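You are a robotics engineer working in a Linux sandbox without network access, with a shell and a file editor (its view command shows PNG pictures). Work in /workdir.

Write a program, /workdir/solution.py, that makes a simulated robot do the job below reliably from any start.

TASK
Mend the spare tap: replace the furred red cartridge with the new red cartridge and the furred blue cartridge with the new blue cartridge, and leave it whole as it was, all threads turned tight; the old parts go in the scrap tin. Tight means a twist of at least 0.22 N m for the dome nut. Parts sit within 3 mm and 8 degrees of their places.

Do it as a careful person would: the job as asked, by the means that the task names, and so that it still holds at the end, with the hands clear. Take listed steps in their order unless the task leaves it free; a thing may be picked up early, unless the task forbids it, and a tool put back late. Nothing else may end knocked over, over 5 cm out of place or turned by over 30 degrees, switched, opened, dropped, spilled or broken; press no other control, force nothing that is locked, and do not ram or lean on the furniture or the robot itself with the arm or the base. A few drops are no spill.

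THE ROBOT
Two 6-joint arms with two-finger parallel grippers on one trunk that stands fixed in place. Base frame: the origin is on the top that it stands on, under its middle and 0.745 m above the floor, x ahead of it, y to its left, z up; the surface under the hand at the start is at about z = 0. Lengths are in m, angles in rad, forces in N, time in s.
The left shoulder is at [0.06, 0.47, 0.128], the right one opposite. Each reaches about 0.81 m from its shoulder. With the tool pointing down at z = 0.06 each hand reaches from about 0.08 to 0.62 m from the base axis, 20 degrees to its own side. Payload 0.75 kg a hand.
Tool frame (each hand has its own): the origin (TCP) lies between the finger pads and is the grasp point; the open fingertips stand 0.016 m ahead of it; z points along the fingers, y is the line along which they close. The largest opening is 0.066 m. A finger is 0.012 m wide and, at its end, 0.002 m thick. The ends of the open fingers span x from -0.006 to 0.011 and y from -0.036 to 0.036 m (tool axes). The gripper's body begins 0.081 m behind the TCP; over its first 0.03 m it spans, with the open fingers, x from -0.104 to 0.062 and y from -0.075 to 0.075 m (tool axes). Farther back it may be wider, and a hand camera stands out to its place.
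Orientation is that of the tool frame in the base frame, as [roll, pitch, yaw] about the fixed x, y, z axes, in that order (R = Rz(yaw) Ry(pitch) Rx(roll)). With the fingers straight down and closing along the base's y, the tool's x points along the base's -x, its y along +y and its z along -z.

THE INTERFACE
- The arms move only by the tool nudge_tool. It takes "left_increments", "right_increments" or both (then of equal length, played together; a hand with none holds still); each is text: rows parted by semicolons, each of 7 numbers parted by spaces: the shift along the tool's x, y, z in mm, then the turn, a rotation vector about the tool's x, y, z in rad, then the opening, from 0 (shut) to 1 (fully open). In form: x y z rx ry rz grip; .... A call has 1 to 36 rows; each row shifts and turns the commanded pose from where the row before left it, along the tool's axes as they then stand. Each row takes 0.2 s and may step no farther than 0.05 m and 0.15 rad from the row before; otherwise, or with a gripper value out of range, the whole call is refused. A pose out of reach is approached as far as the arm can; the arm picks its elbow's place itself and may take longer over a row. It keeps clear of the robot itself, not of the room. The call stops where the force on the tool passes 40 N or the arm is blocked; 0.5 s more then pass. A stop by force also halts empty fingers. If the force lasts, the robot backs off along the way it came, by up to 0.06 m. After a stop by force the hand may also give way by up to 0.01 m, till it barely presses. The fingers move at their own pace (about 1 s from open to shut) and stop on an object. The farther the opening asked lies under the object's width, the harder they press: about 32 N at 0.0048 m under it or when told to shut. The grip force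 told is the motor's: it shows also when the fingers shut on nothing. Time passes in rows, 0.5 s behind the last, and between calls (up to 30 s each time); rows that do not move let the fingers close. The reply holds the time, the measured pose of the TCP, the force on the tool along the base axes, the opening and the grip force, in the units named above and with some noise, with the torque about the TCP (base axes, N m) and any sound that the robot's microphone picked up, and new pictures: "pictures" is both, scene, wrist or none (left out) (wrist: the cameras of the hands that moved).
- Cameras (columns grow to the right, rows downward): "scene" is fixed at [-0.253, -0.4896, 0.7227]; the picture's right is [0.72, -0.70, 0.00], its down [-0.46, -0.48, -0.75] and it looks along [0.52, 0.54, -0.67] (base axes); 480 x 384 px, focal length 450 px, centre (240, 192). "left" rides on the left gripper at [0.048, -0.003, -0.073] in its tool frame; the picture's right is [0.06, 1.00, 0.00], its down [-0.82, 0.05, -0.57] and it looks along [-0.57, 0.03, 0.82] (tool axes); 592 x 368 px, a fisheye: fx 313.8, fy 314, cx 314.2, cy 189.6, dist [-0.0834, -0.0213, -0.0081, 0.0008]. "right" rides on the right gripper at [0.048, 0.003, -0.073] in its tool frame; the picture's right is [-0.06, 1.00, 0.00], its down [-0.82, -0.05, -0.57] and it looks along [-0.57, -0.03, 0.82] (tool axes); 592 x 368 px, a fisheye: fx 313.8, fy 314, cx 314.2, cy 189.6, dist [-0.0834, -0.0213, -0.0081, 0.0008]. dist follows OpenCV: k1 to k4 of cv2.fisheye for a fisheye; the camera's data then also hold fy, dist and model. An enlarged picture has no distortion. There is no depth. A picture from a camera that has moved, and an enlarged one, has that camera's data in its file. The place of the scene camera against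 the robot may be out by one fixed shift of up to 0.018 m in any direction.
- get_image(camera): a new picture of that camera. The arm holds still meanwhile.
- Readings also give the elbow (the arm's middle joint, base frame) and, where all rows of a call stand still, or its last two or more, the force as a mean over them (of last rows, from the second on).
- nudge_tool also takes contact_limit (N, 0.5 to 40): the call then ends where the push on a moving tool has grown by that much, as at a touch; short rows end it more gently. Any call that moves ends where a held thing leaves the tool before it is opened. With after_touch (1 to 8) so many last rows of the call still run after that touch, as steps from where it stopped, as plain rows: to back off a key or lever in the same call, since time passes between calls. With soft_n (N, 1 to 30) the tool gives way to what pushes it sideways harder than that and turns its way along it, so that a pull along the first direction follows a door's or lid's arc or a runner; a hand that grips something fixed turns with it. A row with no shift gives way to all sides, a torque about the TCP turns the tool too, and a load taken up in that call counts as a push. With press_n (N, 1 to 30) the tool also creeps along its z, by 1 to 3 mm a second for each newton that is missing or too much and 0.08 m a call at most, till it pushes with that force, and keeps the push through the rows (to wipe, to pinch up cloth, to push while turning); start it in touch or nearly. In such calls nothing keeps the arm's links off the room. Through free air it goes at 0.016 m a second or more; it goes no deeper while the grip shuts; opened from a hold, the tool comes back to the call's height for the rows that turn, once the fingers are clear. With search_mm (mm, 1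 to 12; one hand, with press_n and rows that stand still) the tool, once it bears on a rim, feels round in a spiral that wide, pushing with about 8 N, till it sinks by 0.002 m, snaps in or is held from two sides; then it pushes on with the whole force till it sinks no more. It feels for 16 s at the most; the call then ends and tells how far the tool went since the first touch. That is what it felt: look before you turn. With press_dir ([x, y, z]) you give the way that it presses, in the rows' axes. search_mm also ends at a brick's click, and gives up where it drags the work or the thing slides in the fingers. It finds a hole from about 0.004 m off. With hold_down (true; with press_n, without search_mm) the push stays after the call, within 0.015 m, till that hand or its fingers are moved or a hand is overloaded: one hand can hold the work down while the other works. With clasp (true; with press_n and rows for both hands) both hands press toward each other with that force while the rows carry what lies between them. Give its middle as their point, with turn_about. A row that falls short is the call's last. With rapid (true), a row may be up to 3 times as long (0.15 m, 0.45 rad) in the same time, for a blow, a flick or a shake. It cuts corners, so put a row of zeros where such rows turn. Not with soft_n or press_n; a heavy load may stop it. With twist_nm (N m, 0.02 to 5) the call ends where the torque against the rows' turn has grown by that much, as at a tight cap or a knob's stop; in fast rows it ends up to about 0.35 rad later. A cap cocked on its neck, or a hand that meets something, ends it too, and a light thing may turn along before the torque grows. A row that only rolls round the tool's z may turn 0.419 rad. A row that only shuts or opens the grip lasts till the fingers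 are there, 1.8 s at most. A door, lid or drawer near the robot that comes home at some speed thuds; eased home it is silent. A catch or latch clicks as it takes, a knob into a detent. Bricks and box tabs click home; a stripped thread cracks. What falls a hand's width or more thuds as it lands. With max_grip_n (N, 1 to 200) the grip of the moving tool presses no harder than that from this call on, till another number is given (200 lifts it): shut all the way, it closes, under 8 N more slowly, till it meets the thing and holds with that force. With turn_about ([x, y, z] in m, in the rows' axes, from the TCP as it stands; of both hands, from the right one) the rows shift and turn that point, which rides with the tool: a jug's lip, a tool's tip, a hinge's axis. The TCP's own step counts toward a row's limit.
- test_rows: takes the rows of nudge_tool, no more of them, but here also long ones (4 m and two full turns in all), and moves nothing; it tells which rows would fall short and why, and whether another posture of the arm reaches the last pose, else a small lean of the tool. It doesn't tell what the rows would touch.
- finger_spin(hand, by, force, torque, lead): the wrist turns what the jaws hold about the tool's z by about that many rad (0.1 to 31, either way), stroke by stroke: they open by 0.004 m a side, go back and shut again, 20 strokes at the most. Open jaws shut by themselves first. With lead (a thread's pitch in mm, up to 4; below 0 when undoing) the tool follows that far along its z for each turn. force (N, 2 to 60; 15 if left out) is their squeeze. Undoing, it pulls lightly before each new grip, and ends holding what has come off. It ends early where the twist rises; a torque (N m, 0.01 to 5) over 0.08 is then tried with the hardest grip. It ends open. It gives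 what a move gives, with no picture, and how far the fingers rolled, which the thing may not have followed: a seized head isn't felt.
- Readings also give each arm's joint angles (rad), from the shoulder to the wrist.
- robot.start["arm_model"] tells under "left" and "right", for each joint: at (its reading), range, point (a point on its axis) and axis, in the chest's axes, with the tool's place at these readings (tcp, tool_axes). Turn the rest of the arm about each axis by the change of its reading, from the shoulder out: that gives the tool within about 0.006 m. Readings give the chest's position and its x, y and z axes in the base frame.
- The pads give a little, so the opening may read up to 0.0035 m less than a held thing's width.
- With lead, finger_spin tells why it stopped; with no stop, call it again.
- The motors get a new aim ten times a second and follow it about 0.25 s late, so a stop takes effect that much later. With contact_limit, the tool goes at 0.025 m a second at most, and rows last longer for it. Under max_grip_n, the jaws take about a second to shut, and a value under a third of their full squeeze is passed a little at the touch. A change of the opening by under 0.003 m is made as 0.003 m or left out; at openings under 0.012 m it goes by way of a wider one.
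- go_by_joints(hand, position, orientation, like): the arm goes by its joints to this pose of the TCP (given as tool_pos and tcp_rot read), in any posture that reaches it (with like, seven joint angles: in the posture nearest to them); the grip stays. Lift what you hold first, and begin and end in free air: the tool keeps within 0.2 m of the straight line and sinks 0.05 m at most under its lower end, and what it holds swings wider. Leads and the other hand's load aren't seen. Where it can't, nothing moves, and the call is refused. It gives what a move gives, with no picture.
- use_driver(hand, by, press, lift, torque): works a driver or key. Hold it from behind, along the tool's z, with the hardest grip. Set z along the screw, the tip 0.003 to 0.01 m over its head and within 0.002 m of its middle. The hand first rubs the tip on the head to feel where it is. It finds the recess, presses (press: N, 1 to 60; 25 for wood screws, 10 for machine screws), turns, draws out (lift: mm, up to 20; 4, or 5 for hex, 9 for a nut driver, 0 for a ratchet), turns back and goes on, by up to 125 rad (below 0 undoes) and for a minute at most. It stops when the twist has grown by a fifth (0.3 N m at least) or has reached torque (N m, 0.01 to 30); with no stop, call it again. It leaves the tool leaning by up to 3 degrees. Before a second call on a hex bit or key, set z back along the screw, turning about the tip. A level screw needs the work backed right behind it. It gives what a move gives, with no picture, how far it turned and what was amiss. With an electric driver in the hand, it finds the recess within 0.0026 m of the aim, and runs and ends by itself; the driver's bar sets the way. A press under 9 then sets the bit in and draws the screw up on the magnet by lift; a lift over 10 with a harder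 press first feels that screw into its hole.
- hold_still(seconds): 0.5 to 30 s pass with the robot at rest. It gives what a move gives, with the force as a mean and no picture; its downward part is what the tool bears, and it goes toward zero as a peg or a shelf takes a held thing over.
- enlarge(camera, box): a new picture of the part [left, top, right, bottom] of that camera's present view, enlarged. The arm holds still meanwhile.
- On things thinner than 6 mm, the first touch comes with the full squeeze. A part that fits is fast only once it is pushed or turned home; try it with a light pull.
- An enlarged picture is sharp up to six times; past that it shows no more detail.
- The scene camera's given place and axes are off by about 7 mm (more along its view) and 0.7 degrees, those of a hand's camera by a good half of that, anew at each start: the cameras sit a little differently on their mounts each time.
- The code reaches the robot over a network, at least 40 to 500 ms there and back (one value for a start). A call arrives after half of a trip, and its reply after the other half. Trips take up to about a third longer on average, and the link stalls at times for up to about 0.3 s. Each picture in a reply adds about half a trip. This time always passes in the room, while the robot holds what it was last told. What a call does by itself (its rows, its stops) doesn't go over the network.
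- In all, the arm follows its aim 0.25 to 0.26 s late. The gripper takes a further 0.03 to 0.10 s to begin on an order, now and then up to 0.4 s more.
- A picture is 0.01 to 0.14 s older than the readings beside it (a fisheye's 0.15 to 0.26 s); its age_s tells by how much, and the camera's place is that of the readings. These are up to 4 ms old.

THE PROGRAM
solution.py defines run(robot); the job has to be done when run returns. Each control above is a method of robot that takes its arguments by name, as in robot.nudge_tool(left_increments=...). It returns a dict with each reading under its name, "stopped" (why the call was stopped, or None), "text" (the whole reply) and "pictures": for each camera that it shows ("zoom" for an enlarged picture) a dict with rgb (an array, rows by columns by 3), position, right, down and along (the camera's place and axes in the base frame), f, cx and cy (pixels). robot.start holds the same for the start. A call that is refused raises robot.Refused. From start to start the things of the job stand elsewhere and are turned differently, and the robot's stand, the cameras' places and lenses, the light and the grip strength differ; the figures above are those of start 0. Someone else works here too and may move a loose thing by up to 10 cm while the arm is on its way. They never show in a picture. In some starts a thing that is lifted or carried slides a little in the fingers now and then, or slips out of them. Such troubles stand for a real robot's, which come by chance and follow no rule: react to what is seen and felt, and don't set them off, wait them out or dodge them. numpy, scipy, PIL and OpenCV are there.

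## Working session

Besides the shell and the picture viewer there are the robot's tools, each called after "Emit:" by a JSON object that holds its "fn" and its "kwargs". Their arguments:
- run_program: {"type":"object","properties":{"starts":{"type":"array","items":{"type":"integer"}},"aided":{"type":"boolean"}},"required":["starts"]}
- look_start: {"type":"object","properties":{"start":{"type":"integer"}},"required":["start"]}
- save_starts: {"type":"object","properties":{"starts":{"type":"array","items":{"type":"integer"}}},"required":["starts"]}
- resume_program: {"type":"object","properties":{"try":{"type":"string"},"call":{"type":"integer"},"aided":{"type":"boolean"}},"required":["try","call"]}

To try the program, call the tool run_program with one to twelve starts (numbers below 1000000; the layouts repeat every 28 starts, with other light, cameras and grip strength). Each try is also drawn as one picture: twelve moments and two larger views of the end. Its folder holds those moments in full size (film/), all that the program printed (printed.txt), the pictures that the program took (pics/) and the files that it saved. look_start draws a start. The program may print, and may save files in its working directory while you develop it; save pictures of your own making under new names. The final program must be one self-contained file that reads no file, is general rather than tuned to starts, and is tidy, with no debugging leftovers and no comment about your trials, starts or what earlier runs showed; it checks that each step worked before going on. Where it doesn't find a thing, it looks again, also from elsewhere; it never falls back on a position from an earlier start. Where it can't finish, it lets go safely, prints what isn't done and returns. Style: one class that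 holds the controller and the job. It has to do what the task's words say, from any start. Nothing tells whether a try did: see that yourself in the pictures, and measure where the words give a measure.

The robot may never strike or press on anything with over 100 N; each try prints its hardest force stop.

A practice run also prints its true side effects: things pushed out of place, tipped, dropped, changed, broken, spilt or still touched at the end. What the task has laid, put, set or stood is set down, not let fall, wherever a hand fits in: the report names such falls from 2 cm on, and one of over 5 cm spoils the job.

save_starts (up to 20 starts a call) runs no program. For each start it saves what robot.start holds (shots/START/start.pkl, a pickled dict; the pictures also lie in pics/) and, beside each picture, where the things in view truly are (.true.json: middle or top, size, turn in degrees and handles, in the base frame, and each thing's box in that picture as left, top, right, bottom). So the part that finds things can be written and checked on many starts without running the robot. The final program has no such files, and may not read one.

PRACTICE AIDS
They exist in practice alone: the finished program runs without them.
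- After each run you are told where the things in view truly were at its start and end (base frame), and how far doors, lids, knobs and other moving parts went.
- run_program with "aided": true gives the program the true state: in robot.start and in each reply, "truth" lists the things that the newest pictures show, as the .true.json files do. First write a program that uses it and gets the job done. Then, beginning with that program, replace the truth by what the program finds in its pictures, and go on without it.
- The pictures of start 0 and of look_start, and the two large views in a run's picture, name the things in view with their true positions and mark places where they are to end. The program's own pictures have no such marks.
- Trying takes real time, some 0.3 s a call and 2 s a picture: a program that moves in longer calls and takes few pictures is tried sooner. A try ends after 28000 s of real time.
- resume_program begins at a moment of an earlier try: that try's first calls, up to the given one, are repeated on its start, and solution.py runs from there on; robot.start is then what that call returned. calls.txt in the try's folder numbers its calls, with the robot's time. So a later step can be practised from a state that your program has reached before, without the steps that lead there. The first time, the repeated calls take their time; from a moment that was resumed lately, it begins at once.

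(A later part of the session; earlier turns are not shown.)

```bash
cd /workdir && cat src/30_parts.py
```

```text
    # ------------------------------------------------------------------ seeing things

    def signs(self, view, part=None):
        """For each look that a piece may have, how much each pixel speaks for it (up to 1) or against it."""
        white = view.arm.white
        rgb = np.minimum(cv2.GaussianBlur(view.picture["rgb"], (0, 0), 0.7) / white, 255 / white.max())
        red, green, blue = np.moveaxis(np.log(rgb + 0.02), -1, 0)
        warm, cool, level = red - green, blue - green, rgb.max(2)
        tinge = np.hypot(warm, cool)
        grey = np.minimum(ramp(tinge, 0.3, 0.12), ramp(warm, -0.16, -0.06))
        signs = dict(metal=grey * self.unmasked(view, ["tin", "leaflet"] if part else []),
                     lug=np.minimum(grey, 0.3), mirror=0 * grey,
                     brass=np.minimum(ramp(cool, -0.3, -0.6), ramp(warm, -0.15, 0.05)) / 2)
        if part and part.colour == "red":
            signs["colour"] = np.minimum(ramp(warm + cool, 0.1, 0.4), ramp(warm, 0.15, 0.4))
        elif part:
            signs["colour"] = np.minimum(ramp(cool + 0.07 * part.furred, 0.08, 0.32), ramp(cool - warm, 0.15, 0.45))
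        if part and part.furred:
            fur = ramp(np.hypot(warm - 0.03, cool + 0.15), 0.22, 0.1)
            signs["colour"] = np.maximum(signs["colour"], np.minimum(fur, 0.3))
        lit = (ramp(level * (1 + tinge), 0.28, 0.44) + 1) / 2
        signs = {look: (sign * lit).astype(np.float32) for look, sign in signs.items()}
        signs["hole"] = ramp(level, 0.35, 0.15).astype(np.float32)
        return signs

    def unmasked(self, view, names):
        """Mask of the pixels that show neither the tap nor the named furniture, which are all grey."""
        height, width = view.picture["rgb"].shape[:2]
        pixels = np.stack(np.meshgrid(np.arange(1.5, width, 4), np.arange(1.5, height, 4)), -1)
        lines = sight_lines(view.picture, pixels) @ view.axes.T
        clear = np.ones(pixels.shape[:2], bool)
        for middle, axes, half, rounding in TAP + [self.furniture[name] for name in names]:
            ends = [(side * (half + rounding + 0.002) - (view.place - middle) @ axes) / (lines @ axes + 1e-12)
                    for side in (-1, 1)]
            clear &= np.maximum(np.minimum(*ends).max(-1), 0) > np.maximum(*ends).min(-1)
        return cv2.resize(clear.astype(np.float32), (width, height))

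    def match_flat(self, views, points, wants, guesses):
        """The pose and score of a big grey thing, from points that are grey (1) or not (-1) if it is there."""
        evidence = [(view, self.signs(view)["metal"]) for view in views]

        def score(tries):
            spots = points @ turn(tries[:, 2:] * UP).transpose(0, 2, 1) + (tries * [1, 1, 0])[:, None]
            signs = np.array([sample(sign, view.pixels(spots)) for view, sign in evidence])
            return (signs.sum(0) / (np.abs(signs).sum(0) + 0.5)) @ wants / len(wants)

        guess = guesses[score(guesses).argmax()]
        offsets, best = climb(lambda tries: score(guess + tries), np.array([0.015, 0.015, 0.12]), 14)
        x, y, yaw = guess + offsets
        return np.array([x, y, 0]), turn(yaw * UP), best

    def find_leaflet(self, views):
        lean = turn([0, LEAFLET_LEAN, 0])
        across = np.linspace(-1, 1, 9) * (LEAFLET_HALF - 0.01)
        sheet = lattice([0], across, (0.004, 0.012, 0.03, 0.06, 0.1)) @ lean.T
        beside = np.vstack([lattice((-0.003, -0.008, -0.016), across, [0]),
                            lattice([0], np.outer((-1, 1), LEAFLET_HALF + np.array([0.01, 0.04])).ravel(),
                                    (0.01, 0.03, 0.06, 0.1)) @ lean.T])
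        guesses = lattice(np.arange(0.11, 0.3, 0.015), np.arange(-0.25, 0.26, 0.05), np.arange(-0.4, 0.41, 0.1))
        place, axes, _ = self.match_flat(views, np.vstack([sheet, beside]),
                                         np.r_[np.ones(len(sheet)), -np.ones(len(beside))], guesses)
        self.furniture["leaflet"] = block(place + axes @ lean @ [0.1, 0, 0.065], (0.1, LEAFLET_HALF + 0.01, 0.265),
                                          0.0, axes @ lean)

    def find_tin(self, views):
        """Notes where the scrap tin is, from the given views or from further ones."""
        rim = np.array([point for point in lattice(*[np.linspace(-1, 1, 6)] * 2, [0]) if np.abs(point).max() == 1])
        points = np.vstack([rim * [TIN[0] + margin, TIN[1] + margin, 0] + TIN_RIM * UP
                            for margin in (-0.035, -0.015, -0.005, 0.007, 0.018)])
        guesses = lattice(np.arange(-0.2, 0.15, 0.015), np.arange(0, 0.42, 0.015), np.arange(0, 3, 0.393))
        for number in range(4):
            place, axes, score = self.match_flat(views, points, np.repeat([1, 1, 1, -1, -1], len(rim)), guesses)
            if score > 0.4:
                self.furniture["tin"] = block(place, (*TIN, TIN_RIM), 0.0, axes)
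                return
            views = self.survey(number)
        raise Trouble("the scrap tin was not found")

    @staticmethod
    def tally(view, signs, shape, place, axes):
        """The sum of the signs over the pixels where a view would show a shape, and their number."""
        pixels = view.pixels(shape.points @ axes.T + place)
        low = np.maximum(pixels.min(0).astype(int) - 1, 0)
        high = np.minimum(pixels.max(0).astype(int) + 2, view.picture["rgb"].shape[1::-1])
        if (high <= low).any():
            return 0.0, 0
        pixels = np.rint((pixels - low) * 16).astype(np.int32)
        labels = np.zeros((high - low)[::-1], np.uint8)
        for i in np.argsort(np.sign(shape.planes @ [*(view.place - place) @ axes, 1]), kind="stable"):
            cv2.fillConvexPoly(labels, cv2.convexHull(pixels[shape.spans[i]]),
                               shape.looks.index(shape.looks[i]) + 1, cv2.LINE_8, 4)
        total, count = 0.0, 0
        for look in set(shape.looks) - {"mirror"}:
            mask = (labels == shape.looks.index(look) + 1).view(np.uint8)
            size = cv2.countNonZero(mask)
            total, count = total + size * cv2.mean(signs[look][low[1]:high[1], low[0]:high[0]], mask)[0], count + size
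        return total, count

    def agreement(self, evidence, shape, pose):
        """For each view, the mean sign over the shape: near 1 where the part is plainly there."""
        tallies = np.array([self.tally(view, signs, shape, *pose) for view, signs in evidence])
        return tallies[:, 0] / np.maximum(tallies[:, 1], 1)

    def support(self, evidence, shape, pose):
        """The area, in square centimetres at the part, that speaks for a pose."""
        return np.mean([self.tally(view, signs, shape, *pose)[0]
                        * (100 * np.linalg.norm(pose[0] - view.place) / view.picture["f"]) ** 2
                        for view, signs in evidence])

    def refine(self, evidence, shape, pose, shifts, turns, rounds=16, pivot=None, frame=np.eye(3)):
        """The pose that fits best, of those about `shifts` and `turns` away along the frame's axes."""
        spread = np.r_[np.broadcast_to(shifts, 3), np.broadcast_to(turns, 3)]
        free = np.flatnonzero(spread)
        pivot = pose[0] + pose[1][:, 2] * shape.mark[1] if pivot is None else pivot
        scales = [(100 * np.linalg.norm(pivot - view.place) / view.picture["f"]) ** 2 for view, _ in evidence]

        def moved(offsets):
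            change = np.zeros(6)
            change[free] = offsets
            spin = turn(frame @ change[3:])
            return pivot + frame @ change[:3] + spin @ (pose[0] - pivot), spin @ pose[1]

        def score(tries):
            areas = [np.mean([self.tally(view, signs, shape, *tried)[0] * scale
                              for (view, signs), scale in zip(evidence, scales)]) for tried in map(moved, tries)]
            return areas - 0.012 * np.sum((tries / spread[free]) ** 2, 1)

        return moved(climb(score, spread[free], rounds)[0])

    def best_roll(self, evidence, shape, pose):
        """The pose turned about its own z to where a cartridge's lug or a head's arms show."""
        rolls = np.arange(-180, 180, 8) if shape is CARTRIDGE else np.arange(-44, 45, 4) if shape is HEAD else [0]
        return max(((pose[0], pose[1] @ upright(roll)) for roll in rolls),
                   key=lambda tried: self.support(evidence, shape, tried))

    def fit_anyhow(self, evidence, shape, mark, reach):
        """The best pose of a part that stands or lies with its mark within about `reach` of a place."""
        lying = [upright(yaw) @ turn([0, 1.45, 0]) for yaw in range(0, 360, 60)] if shape is CARTRIDGE else []
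        poses = [self.refine(evidence, shape, (mark - axes[:, 2] * shape.mark[1], axes), reach,
                             0.25 * (axes[2, 2] < 1), 8) for axes in [np.eye(3)] + lying]
        pose = max(poses, key=lambda tried: self.support(evidence, shape, tried))
        return self.polish(evidence, shape, pose)

    def polish(self, evidence, shape, pose):
        """The best pose close to a given one, with any roll."""
        turns = (0, 0, 0.1) if stands(pose) else 0.08
        pose = self.refine(evidence, shape, pose, 0.003, turns, 12)
        pose = self.refine(evidence, shape, self.best_roll(evidence, shape, pose), 0.0015, turns)
        return (pose[0], tipped(pose[1], 0)) if stands(pose) else pose

    def floor(self, place):
        """The height of what lies under a place."""
        levels = [(TAP[0], SLAB_Z), (self.furniture["tin"], TIN_FLOOR), (WORK_BOARD, BOARD_Z)]
        return next((level for (middle, axes, half, _), level in levels
                     if (np.abs((place - middle) @ axes) < half)[:2].all()), 0.0)

    def in_sight(self, arm, eyes, places, skip):
        """Whether nothing stands between each eye and the place it looks at."""
        sights = (eyes - places)[:, :, None] * np.ones(3)
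        return self.room(arm, places + 0 * eyes, sights, np.outer(np.arange(0.1, 0.9, 0.04), UP), 0, skip).min(1) > 0

    def candidates(self, part, views):
        """The poses, likeliest first, in which whole views seem to show a loose part on the table."""
        shape, cell = part.shape, 0.004
        look, height, radius = shape.mark
        x, y = np.meshgrid(np.arange(-0.32, 0.3, cell), np.arange(-0.46, 0.46, cell))
        spots = np.stack([x, y, np.full_like(x, height + 0.005)], -1)
        evidence, votes = [(view, self.signs(view, part)) for view in views], []
        for view, signs in evidence:
            shown = np.maximum(sample(signs[look], view.pixels(spots)), 0)
            near, far = (cv2.GaussianBlur(shown, (0, 0), k * radius / cell) for k in (0.5, 2))
            votes.append(np.maximum(near - 1.3 * far, 0))
        total, found = np.sum(votes, 0), []
        others = [other.pose[0] + other.pose[1][:, 2] * other.shape.mark[1] for other in self.parts
                  if other is not part and other.state in ("loose", "scrapped")]
        for _ in range(8):
            peak = np.unravel_index(total.argmax(), total.shape)
            if total[peak] < 0.15:
                break
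            total[np.hypot(x - x[peak], y - y[peak]) < 0.03] = 0
            strengths = np.array([vote[peak] for vote in votes])
            best = [evidence[i] for i in np.argsort(-strengths)[:4] if strengths[i] > 0.3 * strengths.max()]
            pose = self.fit_anyhow(best, shape, spots[peak], 0.005)
            mark = pose[0] + pose[1][:, 2] * height
            if any(np.linalg.norm(mark - other) < 0.02 for other in others):
                continue
            others.append(mark)
            agreement = self.agreement(evidence, shape, pose)
            telling = (np.abs(agreement) > 0.15) & self.in_sight(
                self.left, np.array([view.place for view in views]), mark, [part.name])
            hover = pose[0][2] + (shape.points @ pose[1][2]).min() - self.floor(mark)
            found.append((agreement[telling].sum() / (telling.sum() + 0.5) * np.exp(-(hover / 0.018) ** 2), pose))
        return [pose for score, pose in sorted(found, key=lambda option: -option[0]) if score > 0.15]

    def survey(self, number):
        """Whole views of the table all round from both hands; each number gives other viewpoints."""
        views = []
        x, y, z = ((-0.06, 0.19, 0.21), (0.05, 0.13, 0.23), (-0.1, 0.29, 0.2))[number % 3]
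        for arm in sorted(self.arms, key=lambda arm: arm.aside):
            if not arm.load:
                self.jaws(arm, FULL_GAP)
            for yaw in np.array([80, -5, -90, -175]) - 15 * number:
                pose = self.within_reach(arm, [x, y * arm.side, z], downward(yaw * arm.side))
                if self.solve(arm, *pose) is not None:
                    self.travel(arm, *pose)
                    views.append(self.look(arm))
        return views

    def close_up(self, arm, part, pose, radius=0.05):
        """An enlarged view of a part that is thought to have a pose, and its signs."""
        view = self.look(arm, pose[0] + pose[1] @ part.shape.middle, radius)
        return view, self.signs(view, part)

    def inspect(self, part):
        """Looks at a loose part closely from two sides and notes its pose; tells whether it was there."""
        shape = part.shape
        mark = part.pose[0] + part.pose[1][:, 2] * shape.mark[1]
        arm = min(self.arms, key=lambda arm: self.stretch(arm, mark, downward(0)))
        yaws, leans, distances = lattice(range(-180, 180, 15), range(0, 50, 10), (0.085, 0.13)).T
        axes = np.array([downward(*angles) for angles in zip(yaws, leans)])
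        places = mark - axes[:, :, 2] * distances[:, None]
        costs = self.awkwardness(arm, places, axes, FULL_GAP) + np.abs(leans - 15) / 50 + 10 * distances
        costs += 3 * ~self.in_sight(arm, places + axes @ arm.camera_place, mark, [part.name])
        self.jaws(arm, FULL_GAP)
        evidence = []
        for _ in range(2):
            best = self.best_pose(arm, places, axes, costs)
            if best is None:
                return False
            self.travel(arm, places[best], axes[best])
            evidence.append(self.close_up(arm, part, part.pose, 0.055))
            costs += 1 + np.cos(np.radians(yaws - yaws[best]))
        part.pose = self.fit_anyhow(evidence, shape, mark, 0.005)
        part.sure = self.agreement(evidence, shape, part.pose).min() > PLAINLY_SEEN
        return part.sure

    def find(self, part):
        """Makes sure where a loose part is: at its last place, or wherever further views show it."""
        if part.state == "loose" and self.inspect(part):
            return
        for number in range(3):
            part.state = "lost"
            for pose in self.candidates(part, self.survey(number))[:2]:
                part.pose, part.state = pose, "loose"
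                if self.inspect(part):
                    return
        part.state = "lost"
        raise Trouble(f"the {part.name} was not found")

    def look_in_hand(self, arm):
        """Measures how the part lies between the fingers now."""
        part = arm.load
        evidence = [self.close_up(arm, part, compose(self.pose(arm), part.pose), 0.042)]
        evidence[0][1]["metal"] *= 0
        tool = self.pose(arm)
        turns = (0.006, 0.05, 0.03) if part.shape is CARTRIDGE else 0
        pose = self.refine(evidence, part.shape, compose(tool, part.pose), (0.002, 0.0003, 0.002), turns, 24, *tool)
        part.pose = compose(invert(tool), pose)
```

```bash
cd /workdir && cat src/40_handling.py
```

```text
    # ------------------------------------------------------------------ handling loose parts

    @staticmethod
    def grips(shape, pose, leaning):
        """Tool poses in a part's frame for taking it as it stands or lies, and what speaks against each."""
        if stands(pose):
            yaws, leans = lattice(range(0, 360, 60 if shape is NUT else 90),
                                  (0, 15, -15, 30, -30) if leaning and shape is CARTRIDGE else [0]).T
            axes = np.array([downward(*angles) for angles in zip(yaws, leans)])
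            return (np.tile(shape.grip * UP, (len(axes), 1)), axes), np.abs(leans) / 40
        flips, leans, rises = (lattice((0, 180), range(-35, 36, 14), (0.005, 0.008)) if leaning
                               else lattice([0], [-35], [0.008])).T
        axes = np.array([downward(heading(pose[1][:, 2]) + flip, lean) for flip, lean in zip(flips, leans)])
        return (BODY_GRIP * UP + np.outer(rises, UP) @ pose[1], pose[1].T @ axes), 100 * rises

    def best_grips(self, arm, part, leaning, count=1):
        """The best grips on a loose part that the arm can take, each with its cost."""
        grips, costs = self.grips(part.shape, part.pose, leaning)
        places, axes = compose(part.pose, grips)
        costs = costs + self.awkwardness(arm, places, axes, part.shape.opening, [part.name], 0.05)
        order = [i for i in np.argsort(costs) if np.isfinite(costs[i])]
        usable = (i for i in order if self.solve(arm, places[i], axes[i]) is not None)
        return [(costs[i], (grips[0][i], grips[1][i])) for i in islice(usable, count)]

    def free_spots(self, part, axes, taker, near):
        """Poses on the board for a part that is tilted like `axes`, rated for the arm that is to take it next."""
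        shape = part.shape
        x, y, yaws = lattice(np.arange(-0.14, 0.09, 0.0225), np.arange(-0.27, 0.271, 0.0225), range(0, 360, 30)).T
        turned = turn(np.radians(yaws)[:, None] * UP) @ axes
        places = np.c_[x, y, np.full_like(x, BOARD_Z - (shape.points @ axes[2]).min())]
        places[:, :2] -= (turned @ shape.middle)[:, :2]
        room = self.room(taker, places + 0.025 * UP, turned, shape.corners, 0, [part.name])
        free = room.min(1) > 0.018
        places, turned = places[free], turned[free]
        grips, costs = self.grips(shape, (near, axes), False)
        tools = compose((places[:, None], turned[:, None]), grips)
        costs = costs + self.awkwardness(taker, tools[0].reshape(-1, 3), tools[1].reshape(-1, 3, 3), shape.opening,
                                         [part.name], 0.025).reshape(len(places), -1)
        costs += (np.exp(-room[free] / 0.025).sum(1) + 1.5 * np.linalg.norm((places - near)[:, :2], axis=1))[:, None]
        usable = np.isfinite(costs.min(1))
        return SimpleNamespace(poses=(places[usable], turned[usable]), taker=taker, costs=costs[usable],
                               tools=(tools[0][usable], tools[1][usable]))

    def best_spot(self, arm, part, grip, spots):
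        """The cost and the pose of the best spot for a part that the arm holds by a grip."""
        places, axes = compose(spots.poses, grip)
        costs = spots.costs.min(1) + self.awkwardness(arm, places, axes, part.shape.opening, [part.name], 0.025)
        for i in np.argsort(costs)[:80]:
            if (np.isfinite(costs[i]) and self.solve(arm, places[i], axes[i]) is not None
                    and self.best_pose(spots.taker, spots.tools[0][i], spots.tools[1][i], spots.costs[i]) is not None):
                return costs[i], (spots.poses[0][i], spots.poses[1][i])
        return np.inf, None

    def shut_on(self, arm, part, width):
        """Shuts the fingers and checks by their gap that they hold the part as intended."""
        self.jaws(arm, 0)
        if not -0.002 < arm.gap - width < 0.002 + 0.15 * width * (part.shape is CARTRIDGE):
            raise Trouble(f"the fingers read {arm.gap * 1000:.1f} mm on the {part.name}")

    def rise(self, arm, height):
        self.move(arm, self.within_reach(arm, *raised(self.pose(arm), height)), step=0.012)

    def take(self, arm, part, grip):
        """Picks a loose part up by a grip, after a last look from just above it."""
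        shape = part.shape
        self.jaws(arm, shape.opening)
        self.travel(arm, *self.within_reach(arm, *raised(compose(part.pose, grip), 0.045)))
        evidence = [self.close_up(arm, part, part.pose)]
        seen = self.refine(evidence, shape, part.pose, (0.003, 0.003, 0), (0, 0, 0.08 * (shape is not NUT)))
        part.sure = False
        if self.agreement(evidence, shape, seen)[0] < PLAINLY_SEEN or np.linalg.norm(seen[0] - part.pose[0]) > 0.006:
            raise Trouble(f"the {part.name} is not where it was")
        tool = compose(seen, grip)
        self.move(arm, raised(tool, 0.025), raised(tool, 0.004), step=0.008)
        self.settle(arm, *tool)
        self.shut_on(arm, part, shape.width if stands(seen) else BODY_WIDTH)
        self.hold(arm, part, seen, grip)
        self.rise(arm, 0.03)

    def hold(self, arm, part, pose, grip):
        """Notes that a part which had a pose now rides in the hand, squared up by the pads."""
        place, axes = invert(grip)
        place[[0, 2]] = compose(invert(self.pose(arm)), pose)[0][[0, 2]]
        part.pose, part.state, arm.load, arm.width = (place, axes), "held", part, arm.gap

    def let_go(self, arm, state):
        part, arm.load = arm.load, None
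        part.pose, part.state = compose(self.pose(arm), part.pose), state
        self.jaws(arm, part.shape.opening)

    def put_down(self, arm, pose, state="loose"):
        """Sets the held part down in a pose, feeling for the floor before it lets go."""
        part = arm.load
        self.travel(arm, *self.within_reach(arm, *raised(compose(pose, invert(part.pose)), 0.04)))
        if part.shape is CARTRIDGE:
            self.look_in_hand(arm)
        tool = compose(pose, invert(part.pose))
        self.move(arm, raised(tool, 0.009), step=0.01)
        self.settle(arm, *raised(tool, 0.007), within=0.002)
        short = self.drive(arm, *raised(tool, -0.012), limit=4)
        if not 0.001 < short < 0.02:
            raise Trouble(f"the {part.name} did not come down on its spot")
        self.let_go(arm, state)
        part.pose = np.r_[part.pose[0][:2], pose[0][2]], tipped(part.pose[1], 0 if stands(pose) else 90)
        part.sure = stands(pose)
        self.rise(arm, 0.045)

    def park(self, arm, taker):
        """Sets the held part on the board, where the taker can pick it up."""
        part = arm.load
        place, axes = compose(self.pose(arm), part.pose)
        for tilt, next_arm in product((0, 90), (taker, arm)):
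            spots = self.free_spots(part, tipped(axes, tilt), next_arm, place)
            pose = self.best_spot(arm, part, invert(part.pose), spots)[1]
            if pose:
                return self.put_down(arm, pose)
        raise Trouble(f"there is no room for the {part.name}")

    def shift(self, part, taker):
        """Moves a loose part so that it stands within the taker's reach, or at least comes a step closer."""
        grips = [(arm, *option) for arm in self.arms for option in self.best_grips(arm, part, True, 24)]
        for next_arm, tilt in product(sorted(self.arms, key=lambda arm: arm is not taker), (0, 90)):
            if stands(part.pose) and (tilt or next_arm is not taker):
                continue
            spots = self.free_spots(part, tipped(part.pose[1], tilt), next_arm, part.pose[0])
            best = (np.inf,)
            for arm, cost, grip in sorted(grips, key=lambda option: option[1]):
                if cost + spots.costs.min(initial=np.inf) < best[0]:
                    spot_cost, pose = self.best_spot(arm, part, grip, spots)
                    best = min(best, (cost + spot_cost, arm, grip, pose), key=lambda option: option[0])
            if np.isfinite(best[0]):
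                _, arm, grip, pose = best
                self.take(arm, part, grip)
                return self.put_down(arm, pose)
        raise Trouble(f"the {part.name} cannot be picked up where it is")

    def bring(self, arm, part):
        """Gets a part to stand where the arm can take it from straight above, and returns that grip."""
        for _ in range(4):
            for holder in self.arms:
                if holder.load:
                    self.park(holder, arm)
            if not part.sure:
                self.find(part)
            grips = self.best_grips(arm, part, False) if stands(part.pose) else []
            if grips:
                return grips[0][1]
            self.shift(part, arm)
        raise Trouble(f"the {part.name} could not be brought within reach")
```

```bash
cd /workdir && cat src/50_job.py src/90_run.py dev/dbg.py
```

```text
    # ------------------------------------------------------------------ working on a valve

    def seat(self, arm, part):
        """A part's pose on its valve."""
        return self.valve(arm, part.shape.seat), upright(180 if part.shape is CARTRIDGE else 0)

    def stroke_start(self, arm, way):
        """The tool's axes over the valve from which the wrist can roll a whole stroke that way (1 tightens)."""
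        return downward(heading(self.valve(arm) - self.in_tap_frame(arm, arm.points[0])) + way * STROKE / 2)

    def come_over(self, arm, height, axes):
        self.travel(arm, self.valve(arm, height), axes)
        self.recheck_tap(arm)

    def grip_on_valve(self, arm, part, height, axes):
        """Takes hold of a part on the valve with open fingers that are round it or above it."""
        place = self.valve(arm, height)
        self.move(arm, (np.r_[place[:2], min(self.pose(arm)[0][2], height + 0.004)], axes), step=0.008)
        self.settle(arm, place, axes)
        self.shut_on(arm, part, part.shape.width)

    def roll(self, arm, angle, **options):
        """Rolls the wrist alone by so many degrees (above 0 tightens); returns why it was stopped, or None."""
        path = arm.joints + np.outer(np.linspace(0, np.radians(angle), int(abs(angle) / 8.3) + 2)[1:], np.eye(6)[5])
        return self.follow(arm, path, touching=True, **options)

    def take_off(self, arm, part):
        """Frees the head, the nut or the cartridge from the valve and lifts it clear."""
        shape = part.shape
        height = shape.seat + shape.grip
        axes = self.stroke_start(arm, -1) if shape is NUT else downward(0)
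        self.jaws(arm, shape.opening)
        self.come_over(arm, 0.175, axes)
        self.grip_on_valve(arm, part, height, axes)
        if shape is NUT:
            self.unscrew(arm, part)
        gripped = self.pose(arm)
        clear = (BOSS_Z if shape is CARTRIDGE else SPINDLE_Z) + shape.grip + 0.008
        if self.drive(arm, self.valve(arm, clear), gripped[1], limit=45) > 0.002:
            raise Trouble(f"the {part.name} does not come off")
        self.rest()
        if arm.gap < shape.width - 0.002:
            raise Trouble(f"the fingers slid off the {part.name}")
        seat = self.seat(arm, part)
        grip = shape.grip * UP, seat[1].T @ downward(heading(-gripped[1][:, 0]))
        lift = 0 if shape is NUT else gripped[0][2] - height
        self.hold(arm, part, compose(self.pose(arm), invert(raised(grip, lift))), grip)

    def unscrew(self, arm, nut):
        """Turns the gripped nut back, stroke by stroke, until a light pull lifts it."""
        for stroke in range(1, 8):
            self.check(arm, self.roll(arm, -STROKE))
            place, axes = self.pose(arm)
            if stroke >= 4 and self.drive(arm, self.valve(arm, place[2] + 0.008), axes, limit=6) < 0.002:
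                return
            self.jaws(arm, NUT.opening)
            height = NUT.seat + NUT.grip + min(stroke * STROKE / 360, 3) * PITCH
            self.grip_on_valve(arm, nut, height, self.stroke_start(arm, -1))
        raise Trouble(f"the {nut.name} does not come loose")

    def put_on(self, arm, part):
        """Fits a part to the valve; one that an earlier attempt left there comes off first."""
        shape = part.shape
        if part.state == "fitted":
            self.take_off(arm, part)
        self.take(arm, part, self.bring(arm, part))
        seat, rim = self.seat(arm, part), BOSS_Z if shape is CARTRIDGE else SPINDLE_Z
        if shape is NUT:
            seat = seat[0], self.stroke_start(arm, 1) @ part.pose[1]
        place, axes = compose(seat, invert(part.pose))
        self.come_over(arm, place[2] + rim - shape.seat + 0.025, axes)
        if shape is not NUT:
            self.look_in_hand(arm)
        tool = compose(seat, invert(part.pose))
        above = raised(tool, rim - shape.seat + 0.008)
        self.move(arm, raised(above, 0.002), step=0.008)
        self.settle(arm, *above, within=0.0004, point=part.pose[0])
        if shape is CARTRIDGE:
            self.lower_cartridge(arm, tool)
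        elif shape is NUT:
            self.screw_on(arm, tool)
        else:
            self.press_on(arm, raised(tool, rim - shape.seat - 0.003))
        self.rise(arm, 0.175 - self.pose(arm)[0][2])

    def lower_cartridge(self, arm, tool):
        short = self.drive(arm, *raised(tool, -0.008), limit=8)
        if abs(short - 0.008) > 0.0035:
            raise Trouble(f"the {arm.load.name} stopped {(short - 0.008) * 1000:.0f} mm off its seat")
        self.let_go(arm, "fitted")

    def screw_on(self, arm, tool):
        """Lowers the nut onto its thread, runs it down and turns it tight."""
        nut, thread = arm.load, 3 * PITCH
        short = self.drive(arm, *tool, limit=4)
        if short > thread + 0.004:
            raise Trouble(f"the {nut.name} does not go over the cartridge")
        self.let_go(arm, "fitted")
        turned = 0.0
        while turned < 5 * 360:
            height = NUT.seat + NUT.grip + max(thread - turned / 360 * PITCH, 0)
            self.grip_on_valve(arm, nut, height, self.stroke_start(arm, 1))
            self.check(arm, self.push(arm, *self.pose(arm), -3))
            start, tight = arm.joints[5], False
            while not tight and np.degrees(arm.joints[5] - start) < STROKE - 10:
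                stopped = self.roll(arm, STROKE - np.degrees(arm.joints[5] - start), twist_nm=0.2,
                                    slow=1 + (turned > 800))
                if stopped and "torque" not in stopped:
                    self.check(arm, stopped)
                tight = stopped and self.tighten(arm)
            turned += np.degrees(arm.joints[5] - start)
            self.ease(arm)
            self.jaws(arm, NUT.opening)
            if tight and turned < 2 * 360:
                raise Trouble(f"the {nut.name} jammed after {turned / 360:.1f} turns")
            if tight:
                return
        raise Trouble(f"the {nut.name} does not get tight")

    def tighten(self, arm):
        """Twists on in small steps; tells whether the torque of a tight nut was reached."""
        for _ in range(10):
            self.check(arm, self.send(arm, [np.radians(0.6) * np.eye(6)[5]] + [np.zeros(6)] * 2))
            if arm.moment[2] > TIGHT:
                return True
        return False

    def press_on(self, arm, tool):
        """Starts the head on the spindle, lets it find its way down, and presses it home by its cap."""
        head = arm.load
        self.drive(arm, *tool, limit=0, stride=0.002)
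        self.let_go(arm, "fitted")
        self.move(arm, (self.valve(arm, 0.18), tool[1]), step=0.01)
        self.jaws(arm, 0)
        home = self.valve(arm, CAP_Z) - tool[1] @ FINGERTIP, tool[1]
        self.settle(arm, *raised(home, 0.024))
        self.heard.clear()
        if self.drive(arm, *raised(home, 0.002), limit=22, stride=0.004) > 0.002:
            raise Trouble(f"the {head.name} does not slide down its spindle")
        for forces in (range(4, 60, 4), (12, 28), (12, 36), (12, 44)):
            for force in forces:
                if "snap" in self.heard or self.push(arm, *self.pose(arm), -force, slow=3):
                    break
            self.ease(arm)
        if "snap" not in self.heard:
            raise Trouble(f"the {head.name} did not snap home")

    # ------------------------------------------------------------------ the job

    def remove(self, arm, part):
        """Gets a part off the valve; the head and the nut wait on the board."""
        if part.state == "fitted":
            self.take_off(arm, part)
        if not part.furred:
            self.bring(arm, part)

    def scrap(self, part):
        """Stands an old cartridge in the tin, which the left arm reaches."""
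        arm = self.left
        if arm.load is not part:
            self.take(arm, part, self.bring(arm, part))
        views = []
        for yaw in (-90, 0):
            self.travel(arm, *self.within_reach(arm, self.furniture["tin"][0] + upright(yaw) @ [-0.03, 0, 0.23],
                                                downward(yaw)))
            views.append(self.look(arm))
        self.find_tin(views)
        middle, axes, _, _ = self.furniture["tin"]
        x, y, yaws = lattice((-0.035, 0, 0.035), (-0.015, 0.015), range(0, 360, 45)).T
        poses = middle + np.c_[x, y, np.full_like(x, TIN_FLOOR)] @ axes.T, turn(np.radians(yaws)[:, None] * UP)
        tools = compose(poses, invert(part.pose))
        costs = self.awkwardness(arm, *tools, part.shape.opening, ["tin"], 0.05)
        costs += np.exp(-self.room(arm, *poses, part.shape.corners, 0, ["tin"]) / 0.02).sum(1)
        best = self.best_pose(arm, *tools, costs)
        if best is None:
            raise Trouble("the scrap tin is out of reach")
        self.put_down(arm, (poses[0][best], poses[1][best]), "scrapped")

    def recover(self):
        """After a failed step: notes a part that has left the fingers, and takes the hands up."""
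        self.rest()
        for arm in self.arms:
            if arm.aside:
                continue
            if arm.load and arm.gap < arm.width - 0.004:
                arm.load.state, arm.load.sure, arm.load = "lost", False, None
            self.ease(arm)
            if not arm.load:
                self.jaws(arm, max(min(arm.gap + 0.03, NUT.opening), arm.gap + 0.012))
            height = 0.2 - self.pose(arm)[0][2]
            if height > 0:
                self.rise(arm, height)

    def persist(self, step, *things):
        """Does a step, and begins it again from how things then are whenever it fails."""
        for attempt in range(ATTEMPTS):
            try:
                if attempt:
                    self.recover()
                return step(*things)
            except Trouble:
                if attempt == ATTEMPTS - 1:
                    raise

    def add_part(self, name, shape, colour, state, furred=False):
        self.parts.append(SimpleNamespace(name=name, shape=shape, colour=colour, state=state, furred=furred,
                                          pose=None, sure=False))
        return self.parts[-1]

    def prepare(self):
        """Finds the tap, calibrates both arms on it, and finds what stands about it."""
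        self.find_tap()
        for arm in self.arms:
            self.persist(self.calibrate, arm)
        views = self.left.views + self.right.views
        self.find_leaflet(views)
        self.find_tin(views)
        for part in self.parts:
            poses = self.candidates(part, views) if part.state == "lost" else []
            if poses:
                part.pose, part.state = poses[0], "loose"

    def mend(self):
        steps = [("finding the things", self.prepare)]
        for arm, water in ((self.left, "hot"), (self.right, "cold")):
            head = self.add_part(f"{water} tap head", HEAD, arm.colour, "fitted")
            nut = self.add_part(f"{water} dome nut", NUT, arm.colour, "fitted")
            old = self.add_part(f"furred {arm.colour} cartridge", CARTRIDGE, arm.colour, "fitted", furred=True)
            new = self.add_part(f"new {arm.colour} cartridge", CARTRIDGE, arm.colour, "lost")
            steps += [(f"fetching the {new.name}", self.bring, arm, new),
                      *[(f"taking off the {part.name}", self.remove, arm, part) for part in (head, nut, old)],
                      (f"scrapping the {old.name}", self.scrap, old),
                      *[(f"fitting the {part.name}", self.put_on, arm, part) for part in (new, nut, head)]]
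        self.work_through(steps)

    def work_through(self, steps):
        for number, (_, step, *things) in enumerate(steps):
            try:
                self.persist(step, *things)
            except Trouble as trouble:
                print(f"Stopped because {trouble}. Not done:", ", ".join(step[0] for step in steps[number:]) + ".")
                break
        self.withdraw()

    def withdraw(self):
        """Sets down whatever is still held and takes both hands out of the way."""
        for arm in self.arms:
            try:
                self.recover()
                if arm.load:
                    self.park(arm, arm)
                self.step_aside(arm)
            except Trouble as trouble:
                print(f"The {arm.name} hand could not be cleared away: {trouble}.")


def run(robot):
    TapMender(robot).mend()


import pickle as _pk, time as _time, traceback as _tb, copy as _copy
np.set_printoptions(precision=1, suppress=True, linewidth=200)
LOG=open('log.txt','w')
def log(*a):
    LOG.write(' '.join(str(v) for v in a)+'\n'); LOG.flush()
def _overlay(v,shape,pose):
    img=np.ascontiguousarray(v.picture['rgb'][:,:,::-1])
    px=v.pixels(shape.points@pose[1].T+pose[0])
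    for sp in shape.spans: cv2.polylines(img,[cv2.convexHull(np.rint(px[sp]*16).astype(np.int32))],True,(0,255,255),1,cv2.LINE_AA,4)
    return img
def fmt(pose):
    p,A=pose; return f"{np.round(p*1000,1)} yaw={heading(A[:,0]):.1f} z={np.round(A[:,2]*57.3,1)}"
class Counter:
    def __init__(s,robot,start=None): s.r=robot; s.n=0; s.start=start or robot.start; s.Refused=robot.Refused
    def __getattr__(s,k):
        f=getattr(s.r,k)
        def g(**kw):
            s.n+=1; rep=f(**kw); s.last=rep
            if rep.get('truth'): s.truth=rep['truth']
            ex=[l for l in rep['text'].split('\n') if l.startswith(('heard','stopped'))]
            if ex: log('        | call',s.n,*[e[:70] for e in ex],repr(rep.get('heard')))
            return rep
        return g
class Dev(TapMender):
    t=0; shots=0; O=None; evid=()
    def read(s,rep):
        if 'time_s' in rep: s.t=rep['time_s']
        return super().read(rep)
    def say(s,*a): log(f"[{s.robot.n} t={s.t:.0f}]",*a)
    def show(s,a,tag=''):
        p,R=s.pose(a); e=np.degrees(Rotation.from_matrix(R@np.diag([-1.,1,-1])).as_euler('xyz'))
        s.say(f"{tag:10s} {a.name[0]} p={np.round(p*1000,1)} e={np.round(e,1)} F={a.force} Mz={a.moment[2]} gap={a.gap*1000:.1f} gf={a.squeeze}")
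    def true(s,name):
        T=getattr(s.robot,'truth',None)
        if not T: return
        if s.O is None:
            s.O=np.array([t for t in s.robot.start['truth'] if t['name']=='green work board'][0]['centre'])*[1,1,0]+[.03,0,0]
        for x in T:
            if x['name']==name or ('dome' in name and 'dome' in x['name']): log('        T',x['name'],np.round((np.array(x['centre'])-s.O)*1000),'yaw',wrap(x['yaw']-90),'tilt',x.get('tilt'))
    def close_up(s,arm,part,pose,radius=0.05):
        r=super().close_up(arm,part,pose,radius); s.evid=list(s.evid)+[r]; return r
    def picture(s,tag,part,pose):
        for v,sg in s.evid:
            s.shots+=1; name=f"v{s.shots:02d}_{tag}"
            cv2.imwrite(name+'.jpg',_overlay(v,part.shape,pose))
            _pk.dump(dict(picture=v.picture,place=v.place,axes=v.axes,tool=v.tool,tool_axes=v.tool_axes,gap=v.gap,joints=v.joints,arm=v.arm.name,white=v.arm.white,pose=pose,name=part.name),open(name+'.pkl','wb'))
        if s.evid:
            s.say('  seen',tag,s.shots,part.name,'mid',np.round((pose[0]+pose[1]@part.shape.middle)*1000,1),fmt(pose),'agree',[round(float(x),2) for x in s.agreement(s.evid,part.shape,pose)]); s.true(part.name)
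        s.evid=()
    def inspect(s,part):
        s.evid=(); r=super().inspect(part); s.picture('insp',part,part.pose); return r
    def look_in_hand(s,arm):
        s.evid=(); b=arm.load.pose; r=super().look_in_hand(arm); s.say('  in hand',fmt(b),'->',fmt(arm.load.pose)); s.picture('hand',arm.load,compose(s.pose(arm),arm.load.pose)); return r
    def refine(s,evidence,shape,pose,*a,**k):
        r=super().refine(evidence,shape,pose,*a,**k)
        if getattr(s,'taking',None):
            part=s.taking; s.taking=None; s.say('  moved by',np.round((r[0]-pose[0])*1000,1)); s.picture('take',part,r)
        return r
    def take(s,arm,part,grip):
        s.evid=(); s.say('take',arm.name,part.name,fmt(compose(part.pose,grip))); s.taking=part
        try: return super().take(arm,part,grip)
        finally: s.taking=None
    def put_down(s,arm,pose,state='loose'):
        part=arm.load; s.say('put_down',arm.name,part.name,fmt(pose)); super().put_down(arm,pose,state); s.say('  put',fmt(part.pose))
    def shut_on(s,arm,part,width):
        try: super().shut_on(arm,part,width)
        finally: s.show(arm,'  shut')
    def drive(s,arm,place,axes,limit,**k):
        s.trace=[]; z0=s.pose(arm)[0]
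        try: r=super().drive(arm,place,axes,limit,**k)
        finally: s.say('  drive',np.round(z0*1000,1),'to',np.round(place*1000,1),' '.join(s.trace)); s.trace=None
        s.show(arm,f'  short {r*1000:.1f}'); return r
    def push(s,arm,place,axes,force,slow=4):
        r=super().push(arm,place,axes,force,slow)
        if getattr(s,'trace',None) is None and force<-3.5: s.show(arm,f'  press {force}')
        if getattr(s,'trace',None) is not None: p=s.pose(arm)[0]; s.trace.append(f"{abs(force):.0f}:{p[2]*1000:.1f}({np.linalg.norm((p-place)[:2])*1000:.1f},{arm.force[2]:.0f})")
        return r
    def settle(s,arm,place,axes,*a,**k):
        n=s.robot.n; r=super().settle(arm,place,axes,*a,**k)
        if s.robot.n-n>7 or r>.002: s.say(f'  settle {s.robot.n-n} calls miss {r*1000:.2f}')
        return r
    def roll(s,arm,angle,**k):
        r=super().roll(arm,angle,**k); s.show(arm,f'  roll {angle:.0f}'); return r
    def tighten(s,arm):
        n=s.robot.n; r=super().tighten(arm); s.show(arm,f'  tighten {r} {s.robot.n-n}'); return r
    def recheck_tap(s,arm):
        b=arm.errors.copy(); super().recheck_tap(arm); d=arm.errors-b; s.say('  tap moved',np.round(d[12:14]*1000,1),round(np.degrees(d[15]),2))
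    def calibrate(s,a):
        super().calibrate(a); s.say(a.name,np.degrees(a.errors[:6]),a.errors[6:9]*1000,'play',np.round(np.degrees(a.play)*100))
    def candidates(s,part,views):
        r=super().candidates(part,views); s.say('candidates',part.name,[fmt(p) for p in r]); return r
    def find_tin(s,views):
        super().find_tin(views); s.true('scrap tin')
    def match_flat(s,*a):
        r=super().match_flat(*a); s.say('flat',fmt(r[:2]),round(r[2],2)); return r
    def audit(s,arm,tag):
        if not s.robot.start.get('truth'): return
        s.rest(); s.robot.get_image(camera=arm.name); s.robot.n; part=arm.load; pose=compose(s.pose(arm),part.pose); mid=pose[0]+pose[1]@part.shape.middle
        s.true('nothing')
        c=[x for x in s.robot.truth if x['name']==part.name or 'dome' in x['name'] and 'dome' in part.name]
        if not c: s.say('  AUDIT',tag,part.name,'not in view, gap',arm.gap); return
        x=min(c,key=lambda x:np.linalg.norm(np.array(x['centre'])-s.O-mid)); d=(np.array(x['centre'])-s.O-mid)@s.pose(arm)[1]*1000
        s.say('  AUDIT' if np.linalg.norm(d)>3.5 or abs(x.get('tilt',0)-np.degrees(np.arccos(min(pose[1][2,2],1))))>2.5 else '  audit',tag,part.name,np.round(d,1),'tilt',x.get('tilt'),round(np.degrees(np.arccos(min(pose[1][2,2],1)))),'gap',arm.gap)
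    def cross(s,arm,place,axes):
        super().cross(arm,place,axes)
        if arm.load: s.audit(arm,'carried')
    def recover(s):
        s.say('recover'); super().recover()
    def persist(s,step,*things):
        def wrapped(*t):
            try: return step(*t)
            except Trouble as e:
                s.say('TROUBLE',e); print('trouble at',s.robot.n,step.__name__,str(e)[:110]); s.evid=(); raise
        return super().persist(wrapped,*things)
    def work_through(s,steps):
        first=0
        if RESUME:
            first,n,arms,parts,s.furniture,s.O=_pk.load(open(RESUME,'rb'))
            for p,d in zip(s.parts,parts): p.__dict__.update(d)
            for a,d in zip(s.arms,arms): a.__dict__.update(d); a.load=next((p for p in s.parts if p.name==d['load']),None)
            s.robot.n=n; s.rest()
        def marked(k,name,step):
            def go(*t):
                if k not in s.done:
                    s.done.add(k); s.say('=====',k,name,f'cpu {_time.process_time():.0f}')
                    _pk.dump((k,s.robot.n,[{**{f:getattr(a,f) for f in ('errors','expected','play','slack','grip','white','aside','width')},'load':a.load and a.load.name} for a in s.arms],
                        [{f:getattr(p,f) for f in ('pose','state','sure')} for p in s.parts],s.furniture,s.O),open(f'step{k}.pkl','wb'))
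                return step(*t)
            go.__name__=f'{k} {name}'; return go
        s.done=set()
        super().work_through([(name,marked(k,name,step),*t) for k,(name,step,*t) in enumerate(steps)][first:LAST])
RESUME=None; LAST=None; START=None
def run(robot):
    start=_pk.load(open(START,'rb')) if START else None
    if not START: _pk.dump(robot.start,open('start.pkl','wb'))
    m=Dev(Counter(robot,start))
    try: m.mend()
    except Exception: log(_tb.format_exc()); raise
```

```bash
cd /workdir && for i in 0 1 2 3 4 5; do echo "== $i"; grep -E "TROUBLE|flat|AUDIT|^.{0,20}(left|right) \[" runs/027_start$i/log.txt | cut -c1-220 | head -40; done
```

```text
== 0
[34 t=50] left [-0.1 -0.5  0.6  1.1 -1.5  1.8] [-0.2  1.6  0.9] play [ 13. 121.  20.  11.  19.  19.]
[68 t=102] right [ 0.1  0.1 -0.1  1.8 -0.2  0.5] [-1.8  0.9  1.1] play [ 14. 118.  22.  33.  41.  14.]
[68 t=102] flat [156.2  64.5   0. ] yaw=-0.7 z=[ 0.   0.  57.3] 0.82
[68 t=102] flat [ -1.  225.9   0. ] yaw=-0.6 z=[ 0.   0.  57.3] 0.91
[85 t=155] TROUBLE the right arm has no clear way to [-0.1  0.1  0.1]
[88 t=160] TROUBLE the right arm has no clear way to [-0.1  0.1  0.1]
[91 t=164] TROUBLE the right arm has no clear way to [-0.1  0.1  0.1]
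[93 t=166] TROUBLE the right arm has no clear way to [-0.1  0.1  0.1]
[95 t=169] TROUBLE the right arm has no clear way to [-0.1  0.1  0.1]
== 1
[14 t=25] TROUBLE the left camera's pictures do not fit the tap
[50 t=89] left [-0.   0.1 -0.3  2.5 -0.9  1.1] [-5.4 -1.9  7. ] play [ 14. 118.  39.  19.  12.  24.]
[84 t=154] right [ 0.1 -0.5  0.7 -0.5  1.  -2. ] [-2.1  1.7 -5. ] play [ 21. 122.  41.  33.  41.  10.]
[84 t=154] flat [173.2 -69.6   0. ] yaw=-2.7 z=[ 0.   0.  57.3] 0.87
[84 t=154] flat [  0.5 227.    0. ] yaw=0.2 z=[ 0.   0.  57.3] 0.9
[257 t=536] flat [ -0.  229.6   0. ] yaw=0.6 z=[ 0.   0.  57.3] 0.61
[277 t=576] TROUBLE the left arm cannot reach [-0.1  0.1  0.1]
[662 t=1368] flat [  0.3 230.2   0. ] yaw=-0.7 z=[ 0.   0.  57.3] 0.58
== 2
[34 t=51] left [ 0.1 -0.1  0.4 -2.4 -0.6 -2.7] [1.9 0.1 1.1] play [ 11. 106.  30.  14.  34.  30.]
[68 t=104] right [ 0.1 -0.1  0.4 -2.1  0.7  0.2] [ 4.1 -1.9  7.2] play [ 29. 133.  30.  30.  38.  31.]
[68 t=104] flat [172.7 121.1   0. ] yaw=-5.3 z=[ 0.   0.  57.3] 0.82
[68 t=104] flat [ -1.8 227.4   0. ] yaw=0.5 z=[ 0.   0.  57.3] 0.91
[92 t=169] TROUBLE the right arm has no clear way to [-0.1  0.1  0.1]
[95 t=174] TROUBLE the right arm has no clear way to [-0.1  0.1  0.1]
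[97 t=176] TROUBLE the right arm has no clear way to [-0.1  0.1  0.1]
[99 t=179] TROUBLE the right arm has no clear way to [-0.1  0.1  0.1]
[101 t=182] TROUBLE the right arm has no clear way to [-0.1  0.1  0.1]
== 3
[34 t=50] left [-0.1 -0.3  0.5  1.9  1.2 -3.2] [ 5.5 -0.8 -6.1] play [  8. 103.  50.  15.  10.  11.]
[68 t=101] right [ 0.1 -0.3  0.7 -3.1 -0.   2.9] [ 4.4 -1.5 -1.7] play [ 13. 110.  51.  21.  25.  23.]
[68 t=101] flat [142.9 107.2   0. ] yaw=-0.8 z=[ 0.   0.  57.3] 0.85
[68 t=101] flat [ -0.3 226.8   0. ] yaw=-1.4 z=[ 0.   0.  57.3] 0.91
[271 t=479] flat [  0.3 229.    0. ] yaw=-1.3 z=[ 0.   0.  57.3] 0.63
[623 t=1092] TROUBLE the right arm cannot reach [-0.1  0.1  0.1]
[665 t=1154] flat [ -2.1 232.    0. ] yaw=-1.3 z=[ 0.   0.  57.3] 0.61
== 4
[34 t=59] left [-0.2  0.4 -0.4  3.7 -0.8  0.3] [-1.   2.1  6.1] play [ 14. 121.  21.   7.  14.  21.]
[68 t=119] right [-0.  -1.   1.  -0.4 -0.6 -2.2] [ 1.6 -0.6 -6.5] play [ 18. 127.  33.  27.  34.  19.]
[68 t=119] flat [163.  -10.3   0. ] yaw=0.8 z=[ 0.   0.  57.3] 0.89
[68 t=119] flat [ -1.3 228.5   0. ] yaw=0.1 z=[ 0.   0.  57.3] 0.91
[249 t=498]   AUDIT carried furred red cartridge [ 3.7 -0.9 -0.9] tilt 0 0 gap 0.0066
[251 t=500] flat [  2.2 230.6   0. ] yaw=-0.6 z=[ 0.   0.  57.3] 0.61
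[573 t=1108]   AUDIT carried cold tap head [ 0.8 -3.5 -0.1] tilt 4 0 gap 0.0534
[686 t=1349]   AUDIT carried furred blue cartridge [-3.1  1.2 -1.4] tilt 1 0 gap 0.0066
[714 t=1405]   AUDIT carried furred blue cartridge [ 1.7 -3.1 -3.7] tilt 2 2 gap 0.0066
[719 t=1412]   AUDIT carried furred blue cartridge [ 4.9 -0.2 -3.5] tilt 1 0 gap 0.0066
[721 t=1414] flat [  2.8 230.5   0. ] yaw=-0.6 z=[ 0.   0.  57.3] 0.62
[724 t=1418]   AUDIT carried furred blue cartridge [ 4.3  0.9 -3.6] tilt 0 0 gap 0.0066
== 5
[14 t=21] TROUBLE the left camera's pictures do not fit the tap
[50 t=76] left [ 0.1 -0.9  1.3 -3.9  0.4  0.8] [3.3 0.8 5.8] play [ 15. 123.  11.  16.  22.  19.]
[84 t=130] right [ 0.1 -0.3  0.4 -1.2  0.2  1.2] [-3.9  3.3  6.5] play [ 25. 121.  38.  30.  40.  15.]
[84 t=130] flat [173.9 -48.4   0. ] yaw=2.5 z=[ 0.   0.  57.3] 0.79
[84 t=130] flat [-4.9 63.5  0. ] yaw=90.6 z=[ 0.   0.  57.3] 0.24
[111 t=182] flat [-5.9 67.1  0. ] yaw=89.2 z=[ 0.   0.  57.3] 0.21
[138 t=233] flat [ -1.  232.5   0. ] yaw=0.0 z=[ 0.   0.  57.3] 0.29
[162 t=277] flat [-10.6 119.9   0. ] yaw=88.5 z=[ 0.   0.  57.3] 0.21
[186 t=324] TROUBLE the scrap tin was not found
[223 t=382] left [ 0.1 -0.8  1.  -3.9  0.6  0.9] [3.4 0.8 5.8] play [  7. 109.  19.  26.  14.   6.]
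[257 t=437] right [ 0.1  0.  -0.1 -1.3  0.3  0.9] [-3.9  3.3  6.6] play [ 42. 145.  61.  44.  45.   5.]
[257 t=437] flat [173.6 -47.6   0. ] yaw=2.4 z=[ 0.   0.  57.3] 0.78
[257 t=437] flat [-4.5 64.2  0. ] yaw=89.9 z=[ 0.   0.  57.3] 0.24
[284 t=489] flat [-5.5 66.4  0. ] yaw=89.5 z=[ 0.   0.  57.3] 0.21
[311 t=540] flat [ -1.4 233.5   0. ] yaw=0.2 z=[ 0.   0.  57.3] 0.3
[335 t=584] flat [-10.8 119.2   0. ] yaw=88.7 z=[ 0.   0.  57.3] 0.23
[359 t=631] TROUBLE the scrap tin was not found
[396 t=689] left [ 0.1 -0.7  0.8 -3.9  0.7  1.1] [3.3 0.9 5.8] play [12. 95. 43. 20.  4.  2.]
[430 t=745] right [ 0.1 -0.3  0.4 -1.2  0.2  1.1] [-3.9  3.2  6.4] play [ 50. 159.  72.  66.  56.   1.]
[430 t=745] flat [174.3 -48.4   0. ] yaw=2.3 z=[ 0.   0.  57.3] 0.77
[430 t=745] flat [-1.1 64.5  0. ] yaw=89.7 z=[ 0.   0.  57.3] 0.24
[457 t=797] flat [-2.4 65.9  0. ] yaw=88.7 z=[ 0.   0.  57.3] 0.21
[484 t=848] flat [ 8.7 63.8  0. ] yaw=90.1 z=[ 0.   0.  57.3] 0.21
[508 t=892] flat [-14.  110.6   0. ] yaw=90.4 z=[ 0.   0.  57.3] 0.22
[532 t=939] TROUBLE the scrap tin was not found
[569 t=997] left [ 0.1 -0.8  0.9 -3.9  0.8  1. ] [3.4 0.8 5.7] play [ 11. 117.  13.   9.  12.   1.]
[603 t=1052] right [ 0.1 -0.1  0.1 -1.2  0.3  0.9] [-3.9  3.3  6.6] play [ 45. 184.  62.  68.  72.   0.]
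[603 t=1052] flat [173.8 -47.1   0. ] yaw=2.7 z=[ 0.   0.  57.3] 0.78
[603 t=1052] flat [-1.1 60.6  0. ] yaw=90.2 z=[ 0.   0.  57.3] 0.24
[630 t=1104] flat [-10.1  66.4   0. ] yaw=89.6 z=[ 0.   0.  57.3] 0.22
[657 t=1155] flat [ -0.8 232.6   0. ] yaw=179.2 z=[ 0.   0.  57.3] 0.31
[681 t=1199] flat [-12.4 119.8   0. ] yaw=89.3 z=[ 0.   0.  57.3] 0.22
[705 t=1246] TROUBLE the scrap tin was not found
[722 t=1272] TROUBLE the left camera's pictures do not fit the tap
[738 t=1294] TROUBLE the left camera's pictures do not fit the tap
[754 t=1315] TROUBLE the left camera's pictures do not fit the tap
[770 t=1337] TROUBLE the left camera's pictures do not fit the tap
[786 t=1359] TROUBLE the left camera's pictures do not fit the tap
[786 t=1359] TROUBLE the left camera's pictures do not fit the tap
```

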